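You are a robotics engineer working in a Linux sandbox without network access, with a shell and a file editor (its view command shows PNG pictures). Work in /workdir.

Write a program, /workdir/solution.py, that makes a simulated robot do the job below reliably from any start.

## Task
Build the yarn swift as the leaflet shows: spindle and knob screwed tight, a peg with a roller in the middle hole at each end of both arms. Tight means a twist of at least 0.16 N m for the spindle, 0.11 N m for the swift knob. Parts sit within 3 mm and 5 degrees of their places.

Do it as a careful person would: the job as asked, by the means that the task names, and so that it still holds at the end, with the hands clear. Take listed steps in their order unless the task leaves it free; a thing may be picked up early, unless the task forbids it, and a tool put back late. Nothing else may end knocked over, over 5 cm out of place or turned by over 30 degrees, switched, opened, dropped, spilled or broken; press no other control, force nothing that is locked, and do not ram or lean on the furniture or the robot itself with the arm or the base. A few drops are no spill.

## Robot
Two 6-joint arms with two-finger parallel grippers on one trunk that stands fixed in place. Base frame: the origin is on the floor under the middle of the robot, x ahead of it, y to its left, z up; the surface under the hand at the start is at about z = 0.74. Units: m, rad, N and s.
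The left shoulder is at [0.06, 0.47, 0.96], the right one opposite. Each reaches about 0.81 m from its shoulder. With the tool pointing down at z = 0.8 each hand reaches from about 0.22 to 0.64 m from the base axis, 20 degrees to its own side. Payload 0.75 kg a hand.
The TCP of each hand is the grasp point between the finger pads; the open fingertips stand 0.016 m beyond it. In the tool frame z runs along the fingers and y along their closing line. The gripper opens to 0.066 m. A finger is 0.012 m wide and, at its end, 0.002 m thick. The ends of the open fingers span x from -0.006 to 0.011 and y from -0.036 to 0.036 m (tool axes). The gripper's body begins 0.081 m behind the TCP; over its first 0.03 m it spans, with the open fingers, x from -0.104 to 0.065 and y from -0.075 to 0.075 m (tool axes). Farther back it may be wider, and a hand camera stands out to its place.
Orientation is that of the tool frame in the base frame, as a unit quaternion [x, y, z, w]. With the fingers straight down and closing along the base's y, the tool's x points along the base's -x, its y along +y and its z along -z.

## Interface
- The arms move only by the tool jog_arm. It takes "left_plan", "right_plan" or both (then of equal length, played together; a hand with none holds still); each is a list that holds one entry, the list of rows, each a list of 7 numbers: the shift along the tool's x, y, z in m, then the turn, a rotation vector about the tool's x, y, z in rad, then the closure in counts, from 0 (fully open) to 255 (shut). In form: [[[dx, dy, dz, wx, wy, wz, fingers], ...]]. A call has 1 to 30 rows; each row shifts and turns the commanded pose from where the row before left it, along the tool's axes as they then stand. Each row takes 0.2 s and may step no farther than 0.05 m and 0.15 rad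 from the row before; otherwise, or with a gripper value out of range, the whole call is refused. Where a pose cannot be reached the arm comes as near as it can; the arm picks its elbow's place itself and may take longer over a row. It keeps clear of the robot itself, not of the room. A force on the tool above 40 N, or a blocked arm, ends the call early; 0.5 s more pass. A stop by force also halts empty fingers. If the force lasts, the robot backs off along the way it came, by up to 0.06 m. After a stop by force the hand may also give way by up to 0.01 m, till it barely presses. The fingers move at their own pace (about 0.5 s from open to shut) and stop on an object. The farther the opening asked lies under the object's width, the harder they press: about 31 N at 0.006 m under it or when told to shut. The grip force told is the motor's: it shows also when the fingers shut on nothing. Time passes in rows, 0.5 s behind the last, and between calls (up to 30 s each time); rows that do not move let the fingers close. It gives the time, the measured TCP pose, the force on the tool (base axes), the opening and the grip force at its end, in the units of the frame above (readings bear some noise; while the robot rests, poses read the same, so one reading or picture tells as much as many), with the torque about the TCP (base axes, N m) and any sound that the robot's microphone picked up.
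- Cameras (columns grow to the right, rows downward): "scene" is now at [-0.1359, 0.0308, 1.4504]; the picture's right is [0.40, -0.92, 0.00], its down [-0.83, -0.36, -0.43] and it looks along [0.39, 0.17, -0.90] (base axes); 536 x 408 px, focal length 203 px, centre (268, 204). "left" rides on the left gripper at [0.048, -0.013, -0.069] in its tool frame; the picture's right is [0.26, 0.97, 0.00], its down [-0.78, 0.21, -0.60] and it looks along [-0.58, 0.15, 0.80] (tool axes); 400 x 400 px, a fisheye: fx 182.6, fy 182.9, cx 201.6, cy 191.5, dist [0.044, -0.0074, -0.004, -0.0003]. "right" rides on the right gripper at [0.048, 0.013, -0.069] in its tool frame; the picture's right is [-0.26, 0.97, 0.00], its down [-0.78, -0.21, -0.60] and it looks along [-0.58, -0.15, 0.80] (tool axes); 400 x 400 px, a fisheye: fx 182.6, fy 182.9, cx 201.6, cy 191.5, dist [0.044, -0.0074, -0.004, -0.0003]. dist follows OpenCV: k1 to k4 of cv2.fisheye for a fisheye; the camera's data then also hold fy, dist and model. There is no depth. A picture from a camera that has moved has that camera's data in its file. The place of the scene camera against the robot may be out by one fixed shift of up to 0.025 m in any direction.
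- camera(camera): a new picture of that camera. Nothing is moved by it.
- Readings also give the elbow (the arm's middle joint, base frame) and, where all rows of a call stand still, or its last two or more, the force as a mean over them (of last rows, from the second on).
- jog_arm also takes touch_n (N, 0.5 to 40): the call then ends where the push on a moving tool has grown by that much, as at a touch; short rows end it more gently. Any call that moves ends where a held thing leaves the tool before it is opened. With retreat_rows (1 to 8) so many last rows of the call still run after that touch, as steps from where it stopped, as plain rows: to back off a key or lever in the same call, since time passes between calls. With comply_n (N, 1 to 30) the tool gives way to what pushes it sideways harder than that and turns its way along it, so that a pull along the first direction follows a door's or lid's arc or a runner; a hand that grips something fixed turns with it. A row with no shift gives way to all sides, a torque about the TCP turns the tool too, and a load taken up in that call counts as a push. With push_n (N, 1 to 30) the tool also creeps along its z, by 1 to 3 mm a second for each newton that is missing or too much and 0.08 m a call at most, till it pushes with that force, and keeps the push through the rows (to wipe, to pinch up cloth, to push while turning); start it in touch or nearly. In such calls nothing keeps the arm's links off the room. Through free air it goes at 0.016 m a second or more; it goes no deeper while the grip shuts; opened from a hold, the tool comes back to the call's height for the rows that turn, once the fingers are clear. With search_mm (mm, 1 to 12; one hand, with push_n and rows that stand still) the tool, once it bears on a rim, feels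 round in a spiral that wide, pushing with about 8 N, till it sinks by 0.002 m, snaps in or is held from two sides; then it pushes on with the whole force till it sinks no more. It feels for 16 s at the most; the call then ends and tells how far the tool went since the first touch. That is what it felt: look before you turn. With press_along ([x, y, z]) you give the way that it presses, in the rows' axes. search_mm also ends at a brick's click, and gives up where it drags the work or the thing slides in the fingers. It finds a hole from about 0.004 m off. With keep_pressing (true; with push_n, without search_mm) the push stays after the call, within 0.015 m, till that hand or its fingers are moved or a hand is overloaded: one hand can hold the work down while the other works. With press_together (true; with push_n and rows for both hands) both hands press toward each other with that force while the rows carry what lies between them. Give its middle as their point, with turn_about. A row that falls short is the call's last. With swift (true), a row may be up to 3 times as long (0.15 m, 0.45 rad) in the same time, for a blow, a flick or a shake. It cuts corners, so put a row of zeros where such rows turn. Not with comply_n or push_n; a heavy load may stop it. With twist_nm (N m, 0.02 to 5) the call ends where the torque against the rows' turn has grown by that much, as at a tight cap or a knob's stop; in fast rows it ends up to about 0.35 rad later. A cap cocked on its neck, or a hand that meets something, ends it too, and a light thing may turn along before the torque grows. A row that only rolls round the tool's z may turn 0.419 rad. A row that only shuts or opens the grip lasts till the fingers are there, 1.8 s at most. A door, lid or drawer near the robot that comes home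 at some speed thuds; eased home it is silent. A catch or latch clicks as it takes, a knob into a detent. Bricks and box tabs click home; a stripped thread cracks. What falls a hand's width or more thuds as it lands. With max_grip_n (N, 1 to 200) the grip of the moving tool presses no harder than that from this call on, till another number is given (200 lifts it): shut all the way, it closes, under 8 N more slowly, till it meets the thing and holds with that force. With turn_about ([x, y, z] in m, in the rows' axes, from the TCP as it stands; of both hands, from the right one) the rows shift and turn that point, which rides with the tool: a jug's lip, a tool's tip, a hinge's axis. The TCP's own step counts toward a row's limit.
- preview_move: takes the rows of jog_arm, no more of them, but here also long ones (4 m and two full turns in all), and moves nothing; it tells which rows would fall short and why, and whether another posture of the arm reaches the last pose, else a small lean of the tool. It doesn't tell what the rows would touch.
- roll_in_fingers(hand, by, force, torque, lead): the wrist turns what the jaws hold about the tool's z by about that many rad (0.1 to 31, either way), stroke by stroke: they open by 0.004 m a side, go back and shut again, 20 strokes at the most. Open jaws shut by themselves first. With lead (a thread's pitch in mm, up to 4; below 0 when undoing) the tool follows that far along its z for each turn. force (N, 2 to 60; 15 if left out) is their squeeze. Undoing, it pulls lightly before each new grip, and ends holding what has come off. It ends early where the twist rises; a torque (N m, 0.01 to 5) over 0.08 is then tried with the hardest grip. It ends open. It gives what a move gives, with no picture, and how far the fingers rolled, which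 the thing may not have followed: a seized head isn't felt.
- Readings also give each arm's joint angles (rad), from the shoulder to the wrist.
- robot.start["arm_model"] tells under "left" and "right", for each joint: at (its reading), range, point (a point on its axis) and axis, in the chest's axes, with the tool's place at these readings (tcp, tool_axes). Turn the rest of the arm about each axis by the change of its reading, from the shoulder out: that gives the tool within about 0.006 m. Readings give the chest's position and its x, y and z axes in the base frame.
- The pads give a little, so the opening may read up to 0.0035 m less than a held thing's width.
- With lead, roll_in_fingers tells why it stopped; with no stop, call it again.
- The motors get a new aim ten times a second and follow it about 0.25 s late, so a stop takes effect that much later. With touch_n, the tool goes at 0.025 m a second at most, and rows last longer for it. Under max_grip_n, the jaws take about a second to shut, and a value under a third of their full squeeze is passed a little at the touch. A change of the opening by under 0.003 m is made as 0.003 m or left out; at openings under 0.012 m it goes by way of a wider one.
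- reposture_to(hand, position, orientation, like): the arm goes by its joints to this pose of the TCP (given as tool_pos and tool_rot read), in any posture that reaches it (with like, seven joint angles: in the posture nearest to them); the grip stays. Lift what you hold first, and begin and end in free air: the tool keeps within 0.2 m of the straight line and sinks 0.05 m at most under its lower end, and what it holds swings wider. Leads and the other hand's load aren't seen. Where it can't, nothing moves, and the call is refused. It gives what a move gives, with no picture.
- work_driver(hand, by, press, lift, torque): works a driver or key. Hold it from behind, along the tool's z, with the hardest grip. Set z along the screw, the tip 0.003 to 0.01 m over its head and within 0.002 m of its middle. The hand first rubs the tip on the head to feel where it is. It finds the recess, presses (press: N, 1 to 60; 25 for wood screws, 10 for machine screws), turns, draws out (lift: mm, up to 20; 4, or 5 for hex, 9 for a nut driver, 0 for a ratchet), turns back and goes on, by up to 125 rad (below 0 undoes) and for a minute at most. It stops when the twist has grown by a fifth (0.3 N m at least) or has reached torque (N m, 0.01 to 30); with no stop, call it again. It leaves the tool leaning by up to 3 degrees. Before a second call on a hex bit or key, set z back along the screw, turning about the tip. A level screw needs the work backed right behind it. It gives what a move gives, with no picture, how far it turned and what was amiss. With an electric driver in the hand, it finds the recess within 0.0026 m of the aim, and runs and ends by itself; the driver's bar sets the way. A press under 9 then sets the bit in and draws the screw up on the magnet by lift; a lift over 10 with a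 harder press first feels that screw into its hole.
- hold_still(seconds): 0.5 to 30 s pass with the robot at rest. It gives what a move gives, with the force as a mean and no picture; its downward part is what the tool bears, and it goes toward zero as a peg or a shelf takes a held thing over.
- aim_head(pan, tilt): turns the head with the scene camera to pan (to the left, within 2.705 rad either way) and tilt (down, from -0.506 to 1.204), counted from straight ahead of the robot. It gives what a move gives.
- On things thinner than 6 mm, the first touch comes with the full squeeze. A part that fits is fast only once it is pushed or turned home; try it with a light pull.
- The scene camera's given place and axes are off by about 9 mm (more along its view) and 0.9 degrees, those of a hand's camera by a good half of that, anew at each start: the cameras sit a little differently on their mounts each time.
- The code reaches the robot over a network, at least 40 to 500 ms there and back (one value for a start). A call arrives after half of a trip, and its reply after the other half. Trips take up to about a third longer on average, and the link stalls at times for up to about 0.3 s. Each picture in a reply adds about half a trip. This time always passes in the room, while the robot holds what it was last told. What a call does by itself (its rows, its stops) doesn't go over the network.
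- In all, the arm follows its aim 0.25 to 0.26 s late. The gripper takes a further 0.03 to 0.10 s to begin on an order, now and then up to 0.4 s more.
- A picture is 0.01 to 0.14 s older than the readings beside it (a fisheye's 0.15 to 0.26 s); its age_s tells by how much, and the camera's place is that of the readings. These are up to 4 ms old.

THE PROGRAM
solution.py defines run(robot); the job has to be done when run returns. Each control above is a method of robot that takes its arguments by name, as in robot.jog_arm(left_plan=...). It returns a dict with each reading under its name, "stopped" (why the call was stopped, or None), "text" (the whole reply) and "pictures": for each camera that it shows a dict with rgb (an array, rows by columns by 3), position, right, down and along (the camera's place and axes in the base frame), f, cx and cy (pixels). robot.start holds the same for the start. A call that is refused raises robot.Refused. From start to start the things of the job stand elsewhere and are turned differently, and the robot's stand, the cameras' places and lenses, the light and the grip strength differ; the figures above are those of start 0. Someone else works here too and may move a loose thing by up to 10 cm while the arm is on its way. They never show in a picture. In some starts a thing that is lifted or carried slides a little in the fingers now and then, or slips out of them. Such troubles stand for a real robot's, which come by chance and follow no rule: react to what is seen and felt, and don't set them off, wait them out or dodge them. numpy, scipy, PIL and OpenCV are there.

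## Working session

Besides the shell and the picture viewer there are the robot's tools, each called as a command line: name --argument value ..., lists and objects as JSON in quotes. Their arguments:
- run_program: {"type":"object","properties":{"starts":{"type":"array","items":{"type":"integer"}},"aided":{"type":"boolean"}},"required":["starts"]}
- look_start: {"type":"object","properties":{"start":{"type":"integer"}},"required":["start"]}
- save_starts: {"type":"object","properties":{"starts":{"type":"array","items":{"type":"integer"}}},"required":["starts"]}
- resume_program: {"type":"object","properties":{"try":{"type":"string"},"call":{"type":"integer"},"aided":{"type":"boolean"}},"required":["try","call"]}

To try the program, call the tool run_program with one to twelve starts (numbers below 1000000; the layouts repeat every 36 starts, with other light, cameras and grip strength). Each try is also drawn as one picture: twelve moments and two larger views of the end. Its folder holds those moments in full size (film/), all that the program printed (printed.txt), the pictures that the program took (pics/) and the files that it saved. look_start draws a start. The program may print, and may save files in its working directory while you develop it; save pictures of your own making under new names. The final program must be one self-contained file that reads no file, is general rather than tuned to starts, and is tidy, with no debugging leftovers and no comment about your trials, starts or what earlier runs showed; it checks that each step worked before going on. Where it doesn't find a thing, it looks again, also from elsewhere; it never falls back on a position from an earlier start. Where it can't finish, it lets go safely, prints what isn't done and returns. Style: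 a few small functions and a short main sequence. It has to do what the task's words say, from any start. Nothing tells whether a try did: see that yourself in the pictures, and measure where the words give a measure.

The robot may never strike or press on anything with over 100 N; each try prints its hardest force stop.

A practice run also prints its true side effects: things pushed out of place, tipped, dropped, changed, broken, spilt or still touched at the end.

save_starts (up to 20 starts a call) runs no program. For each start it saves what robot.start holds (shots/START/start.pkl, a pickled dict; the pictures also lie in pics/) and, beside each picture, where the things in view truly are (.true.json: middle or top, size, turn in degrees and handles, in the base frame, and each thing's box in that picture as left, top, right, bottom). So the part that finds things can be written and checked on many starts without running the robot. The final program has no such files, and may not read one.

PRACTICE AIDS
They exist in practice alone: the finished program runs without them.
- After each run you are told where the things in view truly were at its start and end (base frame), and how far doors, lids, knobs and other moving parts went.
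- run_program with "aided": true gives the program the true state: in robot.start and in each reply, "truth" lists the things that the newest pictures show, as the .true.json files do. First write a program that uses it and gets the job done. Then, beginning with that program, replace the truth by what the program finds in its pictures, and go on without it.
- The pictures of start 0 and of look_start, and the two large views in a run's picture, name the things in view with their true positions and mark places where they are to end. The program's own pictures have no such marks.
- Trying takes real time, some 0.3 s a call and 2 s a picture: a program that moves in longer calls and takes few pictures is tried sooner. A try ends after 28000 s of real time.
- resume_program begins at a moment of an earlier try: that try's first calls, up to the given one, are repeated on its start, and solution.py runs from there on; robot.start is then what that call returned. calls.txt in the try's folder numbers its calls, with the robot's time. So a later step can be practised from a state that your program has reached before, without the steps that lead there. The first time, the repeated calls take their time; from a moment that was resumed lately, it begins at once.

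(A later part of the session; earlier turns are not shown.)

```bash
cd /workdir && wc -l src/*.py solution.py && ls dev && ls runs | tail -12 && df -h . | tail -1 && free -m
```

```text
   101 src/a_geometry.py
   134 src/b_parts.py
   203 src/c_vision.py
   185 src/d_filter.py
   200 src/e_arm.py
   194 src/f_plan.py
   149 src/g_find.py
   401 src/h_skills.py
   231 src/i_work.py
   117 src/j_main.py
  2020 solution.py
  3935 total
allt.pkl
armfit.py
armrows.pkl
base0.py
base1.py
bias.py
bias2.py
both.sh
bundle.pkl
bundle.py
cam.py
colfit.py
core0.py
dry.py
ed.py
final.sh
finder.py
finger.py
fitted.pkl
fitted.txt
foot.py
harness.py
held.py
jfit.py
joints.py
k0.py
l
lean.py
lg
lib.py
m.py
maps.py
mk.sh
mont.py
mounts.pkl
ov.py
parts0.py
raw.py
relook.py
replay.py
sinks.py
sm.py
stats.py
tr.py
w
why.py
worlds.py
x0.py
037_start140
037_start141
037_start142
037_start143
038_start121
038_start135
038_start136
038_start137
038_start138
038_start141
038_start142
038_start143
/dev/vda        252G   24G   58G  30% /
               total        used        free      shared  buff/cache   available
Mem:            3984         393        2682          13        1158        3591
Swap:              0           0           0
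```

```bash
cd /workdir && cat src/a_geometry.py src/b_parts.py
```

```text
"""Builds the yarn swift of the leaflet.

The hand cameras find the parts by colour and then follow them by their outlines.
One Kalman filter holds the places of all parts together with the errors of the
arms and of the camera mounts, so every move is aimed by what was last seen.
"""
import itertools

import cv2
import numpy as np
from scipy.spatial import ConvexHull
from scipy.spatial.transform import Rotation

MM, DEG = 1e-3, np.pi / 180
TABLE = 0.74
X, Y, Z = np.eye(3)
norm, inv = np.linalg.norm, np.linalg.inv


class Trouble(Exception):
    """A step did not work as planned."""


class DeadEnd(Exception):
    """Trying again will not help."""


# ---------------------------------------------------------------- geometry

def rot(vector):
    """The rotation matrix for a rotation vector; like its neighbours it also takes stacks."""
    return Rotation.from_rotvec(np.reshape(vector, (-1, 3))).as_matrix().reshape(*np.shape(vector), 3)


def frame(point=(0, 0, 0), R=np.eye(3)):
    T = np.zeros((*np.broadcast_shapes(np.shape(point)[:-1], R.shape[:-2]), 4, 4))
    T[..., :3, :3], T[..., :3, 3], T[..., 3, 3] = R, point, 1
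    return T


def turned(axis, angle):
    return frame(R=rot(np.multiply.outer(angle, axis)))


def apply(T, points):
    return points @ T[..., :3, :3].swapaxes(-1, -2) + (T[..., None, :3, 3] if T.ndim > 2 else T[:3, 3])


def unit(v):
    return v / (norm(v, axis=-1, keepdims=True) + 1e-12)


def raised(T, height):
    return frame(np.multiply.outer(height, Z)) @ T


def nudge(T, step):
    """Shifts T by step[:3] and turns it about its own origin by step[3:]."""
    return frame(T[..., :3, 3] + step[..., :3], rot(step[..., 3:]) @ T[..., :3, :3])


def gap(A, B):
    """The step that nudges A onto B."""
    return np.r_[B[:3, 3] - A[:3, 3], Rotation.from_matrix(B[:3, :3] @ A[:3, :3].T).as_rotvec()]


def between(A, B, pace):
    """Poses from just after A to B, at most pace (and three times as many rad) apart."""
    step = gap(A, B)
    count = int(max(norm(step[:3]), norm(step[3:]) / 3) / pace) + 1
    return nudge(A, np.outer(np.arange(1, count + 1) / count, step))


def about(point, R=np.eye(3)):
    """Turns a step about this point, in the axes R, into a step about the origin."""
    x, y, z = point
    M = np.zeros((6, 6))
    M[:3, :3] = M[3:, 3:] = R
    M[:3, 3:] = np.array([[0, -z, y], [z, 0, -x], [-y, x, 0]]) @ R
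    return M


def spread(x, y, z, rx, ry, rz):
    """Standard deviations of a pose, given in mm and degrees."""
    return np.array([x * MM, y * MM, z * MM, rx * DEG, ry * DEG, rz * DEG])


def heading(v):
    return np.arctan2(v[1], v[0])


def wrap(angle, period=2 * np.pi):
    return (angle + period / 2) % period - period / 2


def turn_onto(a, b):
    """The shortest rotation that takes the direction a to b."""
    axis = np.cross(a, b)
    return rot(unit(axis) * np.arctan2(norm(axis), a @ b))


# ---------------------------------------------------------------- shapes, in mm

# Red, green and blue of a top face over those of the table; then the shade of a side face.
COLOURS = dict(
    walnut=(.80, .57, .44, .45), pale=(1.53, 1.14, .76, .53), red=(1.3, .66, .47, .48),
    black=(.55, .48, .44, .42), white=(1.72, 1.5, 1.35, .48), green=(.65, .97, .55, .46),
    yellow=(1.72, 1.37, .44, .57), brass=(1.3, .95, .4, .55), steel=(1.15, 1., .92, .7),
    peg=(1.5, 1.1, .72, .72), rack=(1.19, .79, .48, .55), finger=(.3, .27, .25, .9))


class Solid:
    """A convex body with its faces and with sample points along its edges."""

    def __init__(self, corners, colour, shade=1.0, step=1.5):
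        self.corners = corners = np.array(corners, float) * MM
        self.colour = np.array(COLOURS[colour]) * [shade, shade, shade, 1]
        self.shiny = colour == "steel"
        hull = ConvexHull(corners)
        self.planes = np.unique(hull.equations.round(7), axis=0)
        normals, edges, long = hull.equations[:, :3], [], []
        for i, k in np.ndindex(hull.neighbors.shape):
            j = hull.neighbors[i, k]
            a, b = corners[np.delete(hull.simplices[i], k)]
            length = norm(b - a)
            if j > i and normals[i] @ normals[j] < .9995 and length > .3 * MM:
                n = int(np.ceil(length / (step * MM)))
                edges += [(a + (b - a) * (m + .5) / n, (b - a) / n, normals[i], normals[j]) for m in range(n)]
                long += [length > 90 * MM] * n
        self.edges, self.long = np.array(edges), np.array(long)


def box(xs, ys, zs, colour, **more):
    return Solid(list(itertools.product(xs, ys, zs)), colour, **more)


def circles(profile, x=0):
    angles = np.arange(32) * np.pi / 16
    return [(x + d / 2 * np.cos(a), d / 2 * np.sin(a), z) for d, z in profile for a in angles]


def lathe(profile, colour, **more):
    """A round body from (diameter, height) pairs."""
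    return Solid(circles(profile), colour, **more)


def rod(diameter, low, high, colour, **more):
    return lathe([(diameter, low), (diameter, high)], colour, **more)


class Bore(Solid):
    """A dark upright hole, or the paler lip around one."""

    def __init__(self, diameter, low, high, colour, x=0, lip=False):
        super().__init__(circles([(diameter, low), (diameter, high)], x), colour, shade=.65 if lip else .33)
        self.radius, self.ends = diameter / 2 * MM, np.array([(x, 0, low), (x, 0, high)]) * MM
        self.through = not (x or lip)
        heights = self.edges[:, 0, 2] / MM
        rim = (heights > high - .01) | (heights < low + .01) & self.through
        self.edges, self.long = self.edges[rim], self.long[rim]
        self.edges[:, 2], self.edges[:, 3] = Z, -Z


def chamfered_bore(low, high, colour, diameter=10.8, lip=1.):
    return [Bore(diameter + 2 * lip, high - lip, high, colour, lip=True), Bore(diameter, low + lip, high - lip, colour)]


def bar(length, colour, notch_up, peg_holes=()):
    def level(z):
        return z if notch_up else 20 - z

    end = length / 2
    cheek = [(14.3, 10), (14.3, 18.5), (15.8, 20), (end, 20), (end, 10)]
    return [box((-end, end), (-14, 14), (level(0), 10), colour),
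            *[Solid([(side * x, y, level(z)) for x, z in cheek for y in (-14, 14)], colour) for side in (-1, 1)],
            *([Bore(10.8, 1, 9, colour)] if notch_up else chamfered_bore(10, 20, colour)),
            *[Bore(10.4, 5, 19, colour, side * x) for x in peg_holes for side in (-1, 1)]]


def fingers(opening):
    """The two fingers in the tool frame."""
    shape = [(-1.4, 0, 16.9), (8.5, 0, 16.9), (-1.4, 1.6, 16.9), (8.5, 1.6, 16.9),
             (-29.4, 7.8, -60), (23.5, 7.8, -60), (-29.4, 20, -60), (23.5, 36, -60)]
    return [Solid([(x, side * (opening / MM / 2 + y), z) for x, y, z in shape], "finger") for side in (-1, 1)]


def knuckles(opening):
    """The bulges at the fingers' roots, which also hide part of the picture."""
    shape = [(x, y, z) for x, z in ((13, -16), (33, -45), (33, -75), (0, -75)) for y in (5, 45)]
    return [Solid([(x, side * (opening / MM / 2 + y), z) for x, y, z in shape], "finger", step=99) for side in (-1, 1)]


PALM = box((-104, 65), (-75, 75), (-240, -66), "finger", step=999)
BASE, FOOT, SPINDLE, SLEEVE, THRUST = "swift base", "cross foot", "spindle", "riser sleeve", "thrust washer"
PALE, RED, WASHER, KNOB = "pale arm", "red arm", "top washer", "swift knob"
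PEG, ROLLER, RACK = "wooden peg", "yarn roller", "peg block"
BARS = (BASE, FOOT, PALE, RED)
OBLONG = (*BARS, RACK)
RACK_HOLES = (-45, 0, 45, 90, -90)  # the last one is the spindle's
SHAPES = {
    BASE: bar(260, "walnut", True),
    FOOT: bar(260, "walnut", False),
    PALE: bar(390, "pale", True, (120, 150, 180)),
    RED: bar(390, "red", False, (120, 150, 180)),
    SPINDLE: [rod(28, 18, 34, "brass"), lathe([(6, 3), (7.6, 4), (7.6, 18)], "steel"), rod(10, 34, 89.3, "steel"),
              lathe([(7.6, 89.3), (7.6, 103), (5.6, 104)], "steel")],
    SLEEVE: [rod(26, 0, 20, "black"), *chamfered_bore(0, 20, "black")],
    THRUST: [rod(44, 0, 8, "white"), Bore(11, 1, 7, "white")],
    WASHER: [rod(26, 0, 8, "green"), *chamfered_bore(0, 8, "green")],
    KNOB: [lathe([(34, 0), (34, 15), (24, 20)], "walnut", shade=1.1)],
    PEG: [lathe([(7.5, 0), (9.9, 1.5), (9.9, 83.5), (7.5, 85)], "peg")],
    ROLLER: [lathe([(21, 45), (32, 48), (32, 50)], "yellow"), rod(21, 5, 45, "yellow"),
             lathe([(32, 0), (32, 2), (21, 5)], "yellow"), *chamfered_bore(0, 50, "yellow", 11, 1.4)],
    RACK: [box((-110, 110), (-30, 30), (0, 22), "rack")],
}


class Body:
    """Solids that move as one."""

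    parent, missing = None, False

    def __init__(self, solids, pose=None):
        self.solids = solids
        corners = np.vstack([solid.corners for solid in solids])
        self.low, self.high = corners.min(0), corners.max(0)
        self.bounds = np.c_[np.vstack([np.eye(3), -np.eye(3)]), np.r_[-self.high, self.low]]
        if pose is not None:
            self.pose = pose


PLATE = Body([box((-240, 183), (-600, 600), (770, 832), "black", step=999)], np.eye(4))
MOUNTS = Body([box((-100, 170), (y - 110, y + 110), (832, 1050), "black", step=999) for y in (-470, 470)], np.eye(4))
```

```bash
cd /workdir && cat src/c_vision.py src/d_filter.py
```

```text
# ---------------------------------------------------------------- pictures

TINT = np.eye(3) - 1 / 6  # counts a change of hue twice as much as one of brightness
SHADOW = .82  # the table's brightness right beside a thing
HAND_SHADOW = .62  # the shade of any face between the fingers


class View:
    """A picture of a fisheye hand camera."""

    def __init__(self, picture, camera, hands):
        self.image = cv2.GaussianBlur(picture["rgb"].astype(np.float32), (0, 0), .6)
        self.camera, self.hands, self.white = camera, hands, 255
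        self.focal = np.array([picture["f"], picture["fy"]])
        self.middle = np.array([picture["cx"], picture["cy"]])
        self.angles = np.linspace(0, 1.45, 500)
        self.radii = self.angles * np.polyval([*picture["dist"][::-1], 1], self.angles ** 2)

    def project(self, points):
        p = apply(inv(self.camera.pose), points)
        r = np.hypot(p[..., 0], p[..., 1]) + 1e-12
        scale = np.interp(np.arctan2(r, p[..., 2]), self.angles, self.radii) / r
        return self.middle + self.focal * p[..., :2] * scale[..., None]

    def rays(self, pixels):
        p = (pixels - self.middle) / self.focal
        r = norm(p, axis=-1, keepdims=True) + 1e-12
        angle, pose = np.interp(r, self.radii, self.angles), self.camera.pose
        return pose[:3, 3], np.concatenate([np.sin(angle) * p / r, np.cos(angle)], -1) @ pose[:3, :3].T

    def on_plane(self, pixels, z):
        eye, rays = self.rays(pixels)
        return eye + rays * (z - eye[2]) / np.minimum(rays[..., 2:], -.01)

    def sample(self, pixels, image=None):
        image = self.image if image is None else image.astype(np.float32)
        return cv2.remap(image, pixels.astype(np.float32), None, cv2.INTER_LINEAR)

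    def inside(self, pixels):
        return norm(pixels - self.middle, axis=-1) < 186

    def looks(self, colour):
        """How a colour comes out, without and with some glare on it."""
        return [np.minimum(colour + glare * np.array(COLOURS["white"][:3]) * colour[..., 1:2], self.white) for glare in (0, .16)]


def resemblance(colours, colour, hue_leeway, light_leeway):
    """How much, from 0 to 1, these colours look like that one."""
    hue = norm(unit(colours) - unit(colour), axis=-1)
    light = np.log(norm(colours, axis=-1) / norm(colour) + 1e-3)
    return np.exp(-(hue / hue_leeway) ** 4 - (light / light_leeway) ** 4)


def bareness(colours):
    return resemblance(colours, np.full(3, SHADOW), .065, .7)


def enter(planes, eye, rays):
    """Where rays enter a convex body: whether, how far from the eye and through which face."""
    slope = planes[:, :3] @ rays.T
    reach = -(planes[:, :3] @ eye + planes[:, 3])[:, None] / (slope + 1e-15)
    front = np.where(slope < 0, reach, -9)
    near, far = front.max(0), np.where(slope < 0, 9, reach).min(0)
    return (near < far) & (far > 0), near, front


def cast(view, pixels, bodies):
    """What these pixels should show: depth, number of the body (-1: the table) and colour."""
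    eye, rays = view.rays(pixels)
    depth, owner, colour = np.full(len(rays), 9.), np.full(len(rays), -1), np.ones_like(rays)
    shade, beyond_hole = np.ones(len(rays)), np.zeros(len(rays), bool)
    for number, body in enumerate(bodies):
        pose = body.pose
        start, along = (eye - pose[:3, 3]) @ pose[:3, :3], rays @ pose[:3, :3]
        some = np.flatnonzero(enter(body.bounds, start, along)[0])
        for solid in body.solids[::-1]:  # its bores come first, and take their rays from the rest
            if not len(some):
                break
            if isinstance(solid, Bore):
                reach = (solid.ends[:, 2:] - start[2]) / along[some, 2]
                out, hit = norm(start + reach[..., None] * along[some] - solid.ends[:, None], axis=2) < solid.radius + .1 * MM
                hit &= along[some, 2] < 0
                near, up, tested, some = reach[0], np.ones(len(some)), some, some[~hit]
                if solid.through and body.parent is view.camera.parent:
                    beyond_hole[tested], hit = hit & out, hit & ~out
            else:
                hit, near, front = enter(solid.planes, start, along[some])
                up, tested = (solid.planes[:, :3] @ pose[2, :3])[front.argmax(0)].clip(-.4, 1), some
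            hit &= (near < depth[tested]) & (near > 0)
            depth[tested[hit]], owner[tested[hit]], colour[tested[hit]] = near[hit], number, solid.colour[:3]
            shade[tested[hit]] = solid.colour[3] + (1 - solid.colour[3]) * up[hit]
    from_hand = norm(eye + depth[:, None] * rays - view.camera.parent.pose[:3, 3], axis=1)
    shade += (HAND_SHADOW - shade) * np.interp(from_hand, (.018, .06), (.9, 0))
    shade[beyond_hole & (owner >= 0)] *= .45
    return depth, owner, np.minimum(colour * shade[:, None], view.white)


EDGE = np.dtype([("local", float, 3), ("point", float, 3), ("step", float, 3), ("owner", int), ("long", bool),
                 ("shiny", bool), ("pixel", float, 2), ("normal", float, 2), ("mean", float, 3),
                 ("contrast", float, 3), ("weight", float), ("crease", bool), ("sure", bool), ("vague", bool)])


def contours(body, number, eye):
    """The points on a body's rims and creases that face the eye."""
    pose, found = body.pose, []
    for solid in body.solids:
        points, steps, one, other = solid.edges.transpose(1, 0, 2)
        sight = (eye - pose[:3, 3]) @ pose[:3, :3] - points
        sees_one, sees_other = (sight * one).sum(1) > 0, (sight * other).sum(1) > 0
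        keep = (sees_one != sees_other) | sees_one & ((one * other).sum(1) < .8)
        edges = np.zeros(keep.sum(), EDGE)
        edges["local"], edges["long"], edges["crease"] = points[keep], solid.long[keep], (sees_one & sees_other)[keep]
        edges["point"], edges["step"] = apply(pose, points[keep]), steps[keep] @ pose[:3, :3].T
        edges["owner"], edges["shiny"] = number, solid.shiny
        found.append(edges)
    return np.concatenate(found)


def outline(view, bodies, others):
    """The edges of these bodies that the picture should show, with the contrast across each."""
    eye = view.camera.pose[:3, 3]
    edges = np.concatenate([contours(body, number, eye) for number, body in enumerate(bodies)])
    edges["pixel"] = view.project(edges["point"])
    tangent = view.project(edges["point"] + edges["step"]) - edges["pixel"]
    edges["normal"] = unit(tangent[:, ::-1] * [-1, 1])
    spaced = np.diff(np.cumsum(norm(tangent, axis=1).clip(0, 2)) // 2, prepend=0) > 0
    edges = edges[spaced & view.inside(edges["pixel"])]
    across = edges["pixel"] + np.array([0, .9, -.9, 2.3, -2.3])[:, None, None] * edges["normal"]
    free = (cast(view, np.vstack(across[[0, 3, 4]]), view.hands)[1].reshape(3, -1) < 0).all(0)
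    edges, across = edges[free], across[:, free]
    depth, owner, colour = cast(view, np.vstack(across), [*bodies, *others, PLATE])
    colour[owner < 0] = SHADOW
    depth, owner, colour = depth.reshape(5, -1), owner.reshape(5, -1), colour.reshape(5, -1, 3)
    edges["mean"] = colour[1:].mean(0)
    edges["contrast"] = (colour[1::2] - colour[2::2]).mean(0) / edges["mean"] @ TINT
    size = norm(edges["contrast"], axis=1)
    clutter = norm((colour[1:3] - colour[3:]) / edges["mean"] @ TINT, axis=2).sum(0)
    before_table = view.camera.world.table[tuple(cells(view.on_plane(edges["pixel"], TABLE)).T[::-1])]
    edges["vague"] = edges["shiny"] | (owner[3:] < 0).any(0) & ~before_table  # there, any contrast will do
    edges["weight"] = np.where(edges["vague"], .5, (size / .4).clip(0, 1) ** 2 * size / (size + 1.5 * clutter + 1e-6))
    distance = norm(edges["point"] - eye, axis=1)
    edges["sure"] = ~edges["shiny"] | (distance < .16)  # from afar, glints on steel blur its edges
    plain = (depth[0] > distance - .7 * MM) & ~(edges["shiny"] & edges["crease"])
    return edges[plain & (owner[1:3] == edges["owner"]).any(0) & (edges["weight"] > .15)]


def likeness(edges, difference):
    """How strongly, and how well (0 to 1), colour differences across edges agree with those expected."""
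    seen = difference / edges["mean"] @ TINT
    size = np.sqrt(np.einsum("...k,...k", seen, seen)) + 1e-6
    strength = np.where(edges["vague"], size, np.einsum("...k,...k", seen, unit(edges["contrast"])))
    enough = np.where(edges["vague"], .25, .5 * norm(edges["contrast"], axis=1))
    return strength, (strength / enough).clip(0, 1) * (strength / size) ** 2


def match(view, edges, pixels, reach):
    """Looks across each edge for its place in the picture; gives those places and how good they are."""
    offsets = np.arange(-reach - 1.5, reach + 1.6, .5)
    profile = view.sample(pixels + offsets[:, None, None] * edges["normal"])
    strength, good = likeness(edges, profile[4:] - profile[:-4])
    before, here, after, offsets = strength[:-2], strength[1:-1], strength[2:], offsets[3:-3]
    good = good[1:-1] * (here >= before) * (here > after)
    merit = good * np.exp(-.5 * (offsets[:, None] / reach) ** 2) * (1 + .1 * here.clip(0, 2))
    best = merit.argmax(0), np.arange(len(edges))
    fine = .25 * ((before - after) / np.minimum(before - 2 * here + after, -1e-6))[best].clip(-1, 1)
    return pixels + (offsets[best[0]] + fine)[:, None] * edges["normal"], good[best] * (good[best] > .2)


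def search(view, edges, guesses):
    """Anneals random guesses (body, guess, step) toward the steps that lay the edges best on the picture."""
    def moved(some, steps):
        steps = steps[some["owner"]].swapaxes(0, 1)
        return view.project(some["point"] + steps[..., :3] + np.cross(steps[..., 3:], some["point"]))

    some = np.concatenate([kind[::len(kind) // 50 + 1] for kind in (edges[edges["long"]], edges[~edges["long"]])])
    doubt = np.std(moved(some, guesses[:, :50]) - some["pixel"])
    best, scale, count = np.zeros_like(guesses[:, :1]), 1., guesses.shape[1]
    while doubt * scale > 1.2:
        guesses = np.roll(guesses, 7, axis=1)
        steps = np.concatenate([best, best[:, np.arange(count) % best.shape[1]] + scale * guesses], 1)
        pixels, width = moved(some, steps), np.clip(doubt * scale / 2.5, 1.5, 4) * some["normal"]
        good = likeness(some, view.sample(pixels + width) - view.sample(pixels - width))[1]
        merit = good @ some["weight"] / some["weight"].sum()
        merit -= .006 * ((pixels - some["pixel"]) ** 2).mean((1, 2)) / doubt ** 2
        best, scale = steps[:, np.argsort(-merit)[:12]], scale * .5
    return moved(edges, best[:, :1])[0]


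def slopes(view, edges):
    """How far each edge moves along its normal, in pixels, for a step about the origin."""
    pixels = view.project(edges["point"] + np.vstack([np.zeros(3), 1e-5 * np.eye(3)])[:, None])
    slope = ((pixels[1:] - pixels[0]) * edges["normal"]).sum(2).T / 1e-5
    return pixels[0], np.c_[slope, np.cross(edges["point"], slope)]


def share_found(body, edges, found):
    """The share of a body's outline that was found; the least one, where single kinds of edges could mislead."""
    weight = edges["weight"] * edges["sure"] * ~edges["crease"]
    sorts = [edges["long"], ~edges["long"], edges["shiny"] & body.missing] * (not isinstance(body.parent, Body))
    sorts = [weight * sort for sort in sorts if weight @ sort > 10] or [weight]
    return min(sort @ (found * (1 + .5 * edges["shiny"])) / max(sort.sum(), 1e-6) for sort in sorts)


# ---------------------------------------------------------------- the filter

ON_TABLE = spread(1, 1, .02, .01, .01, 1)


class Node:
    """A pose, relative to a parent, that the filter estimates."""

    def __init__(self, world, parent, local, doubt):
        self.world, self.parent, self.local = world, parent, local
        self.block = slice(len(world.cov), len(world.cov) + len(doubt))
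        world.cov = np.pad(world.cov, (0, len(doubt)))
        world.cov[self.block, self.block] = np.diag(doubt ** 2)
        world.nodes.append(self)

    @property
    def pose(self):
        return self.parent.pose @ self.local if self.parent else self.local

    def corrected(self, local, step):
        return nudge(local, step)

    def lever(self):
        """The step of this pose, about the origin, for a change of each of the filter's numbers."""
        lever = self.parent.lever() if self.parent else np.zeros((6, len(self.world.cov)))
        lever[:, self.block] = about(self.pose[:3, 3], self.parent.pose[:3, :3] if self.parent else np.eye(3))
        return lever


class Part(Node, Body):
    """A thing on the table (no parent), in a hand or in the swift."""

    def __init__(self, world, kind):
        Node.__init__(self, world, None, np.eye(4), ON_TABLE)
        Body.__init__(self, SHAPES[kind])
        self.kind, self.known, self.missing, self.loose, self.handled = kind, False, True, False, False
        self.seat, self.built_in, self.shown, self.found, self.votes, self.mishaps = None, False, 0., 0., 0., 0

    @property
    def centre(self):
        return apply(self.pose, (self.low + self.high) / 2)

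    def put(self, parent, pose, doubt, pivot=None):
        """Forgets the old estimate and starts from this pose in the base frame."""
        self.parent, self.local, self.known = parent, inv(parent.pose) @ pose if parent else pose, True
        self.world.cov[self.block] = self.world.cov[:, self.block] = 0
        self.loosen(doubt, pivot)

    def build_in(self, height):
        """Takes the part to be centred and level on its parent from now on."""
        local = frame(height * Z) @ turned(Z, heading(self.local[:3, 0]))
        self.put(self.parent, self.parent.pose @ local, spread(.2, .2, .1, .1, .1, 1.5))
        self.built_in = True

    def loosen(self, doubt, pivot=None):
        """Allows for a shift of this size, and a turn about the pivot, in the parent's axes."""
        lever = np.eye(6) if pivot is None else about(pivot - self.local[:3, 3])
        self.world.cov[self.block, self.block] += lever * doubt ** 2 @ lever.T
        self.loose = True

    def tie_to(self, camera):
        """Makes a place that was read off a picture share the errors of that camera."""
        lever, sight = inv(about(self.pose[:3, 3])) @ camera.lever(), self.centre - camera.pose[:3, 3]
        lever[:3] -= np.outer(sight / sight[2], lever[2])
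        lever[3:5] = 0
        mixing = np.eye(len(self.world.cov))
        mixing[self.block] += lever
        self.world.cov = mixing @ self.world.cov @ mixing.T

    def turn_round(self):
        """Counts a symmetric part's ends the other way round."""
        self.local = self.local @ turned(Z, np.pi)
        for child in self.world.parts:
            if child.parent is self:
                child.local = turned(Z, np.pi) @ child.local

    def lineage(self):
        """This part and those that carry it, down to the one on the table or in a hand."""
        return [self] + (self.parent.lineage() if isinstance(self.parent, Part) else [])

    def family(self):
        return [self] + [part for child in self.world.parts if child.parent is self for part in child.family()]


class Fixture(Body):
    """Solids that ride on a hand."""

    def __init__(self, arm, solids):
        super().__init__(solids)
        self.parent, self.lever = arm, arm.lever

    @property
    def pose(self):
        return self.parent.pose


class World:
    """All estimated poses and their covariance."""

    def __init__(self):
        self.nodes, self.cov, self.random = [], np.zeros((0, 0)), np.random.default_rng(0)
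        self.parts = [Part(self, kind) for kind in [*SHAPES, *[PEG, ROLLER] * 3]]
        self.arms, self.bare, self.backdrop, self.table = [], 0, TABLE, np.ones(GRID, bool)

    def known(self, but=()):
        return [part for part in self.parts if part.known and part not in but]

    def all(self, kind):
        return [part for part in self.parts if part.kind == kind]

    def memory(self):
        return self.cov.copy(), [vars(node).copy() for node in self.nodes]

    def recall(self, memory):
        self.cov = memory[0].copy()
        for node, state in zip(self.nodes, memory[1]):
            vars(node).update(state)

    def fit(self, view, bodies, needed=.35):
        """Corrects the estimate by the outlines of these bodies; gives those that the picture confirms."""
        before, others = [node.local for node in self.nodes], self.known(but=bodies)
        levers = np.array([body.lever() for body in bodies]) - view.camera.lever()
        change, trusted = np.zeros(len(self.cov)), np.ones(len(bodies), bool)

        def residuals():
            poses = np.array([body.pose for body in bodies])[edges["owner"]]
            edges["point"] = np.einsum("nij,nj->ni", poses[:, :3, :3], edges["local"]) + poses[:, :3, 3]
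            pixels, slope = slopes(view, edges)
            return ((places - pixels) * edges["normal"]).sum(1), slope

        def solve(slack):
            miss, slope = residuals()
            weight = good * edges["weight"] * edges["sure"] / (1 + (miss / slack) ** 2) / .8 ** 2
            information, pull = np.zeros_like(self.cov), np.zeros_like(change)
            for number in np.flatnonzero(trusted):
                own = edges["owner"] == number
                weighed = levers[number].T @ (slope[own].T * weight[own])
                information += weighed @ slope[own] @ levers[number]
                pull += weighed @ miss[own]
            cov = np.linalg.solve(np.eye(len(change)) + self.cov @ information, self.cov)
            change[:] = cov @ (pull + information @ change)
            for node, local in zip(self.nodes, before):
                node.local = node.corrected(local, change[node.block])
            return (cov + cov.T) / 2

        edges = outline(view, bodies, others)
        for body in bodies:
            body.shown = body.found = 0.0
        if len(edges) < 8:
            return []
        values, vectors = np.linalg.eigh(self.cov)
        draws = vectors * np.sqrt(values.clip(0)) @ self.random.standard_normal((len(values), 500))
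        start = search(view, edges, 1.3 * (levers @ draws).swapaxes(1, 2))
        for reach in (4, 3, 2):
            if reach < 4 and len(again := outline(view, bodies, others)) >= 8:
                edges, start = again, again["pixel"]
            places, good = match(view, edges, start, reach)
            solve(99 if reach == 4 else reach / 3)
            solve(reach / 4)
        found = (abs(residuals()[0]) < 1) * (good / .6).clip(0, 1)
        for number, body in enumerate(bodies):
            own = edges["owner"] == number
            body.shown = edges["weight"][own] @ edges["sure"][own]
            body.found = share_found(body, edges[own], found[own])
            trusted[number] = body.shown > 8 and body.found > needed
        self.cov = solve(.5)
        note(view, edges, found)  #dev
        return list(itertools.compress(bodies, trusted))

    def follow(self, view):
        """Fits the parts that should lie still, then one by one those that may have moved."""
        groups = {None: []}
        for part in sorted(self.known(), key=lambda part: len(part.lineage())):
            groups.setdefault(next((other for other in part.lineage() if other.loose), None), []).append(part)
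        seen = [part for group in groups.values() if group for part in self.fit(view, group)]
        for part in seen:
            part.loosen(.08 * ON_TABLE)
            part.loose = part.missing = False
        for part in self.known(but=seen):
            plain = part.shown > 25 and norm(gap(view.camera.pose, part.pose)[:2]) < .25
            vouched = part.kind != RACK and any(member.found > .5 for member in part.family())
            part.missing |= plain and part.found < .25 and part.parent is None and not vouched
        return seen
```

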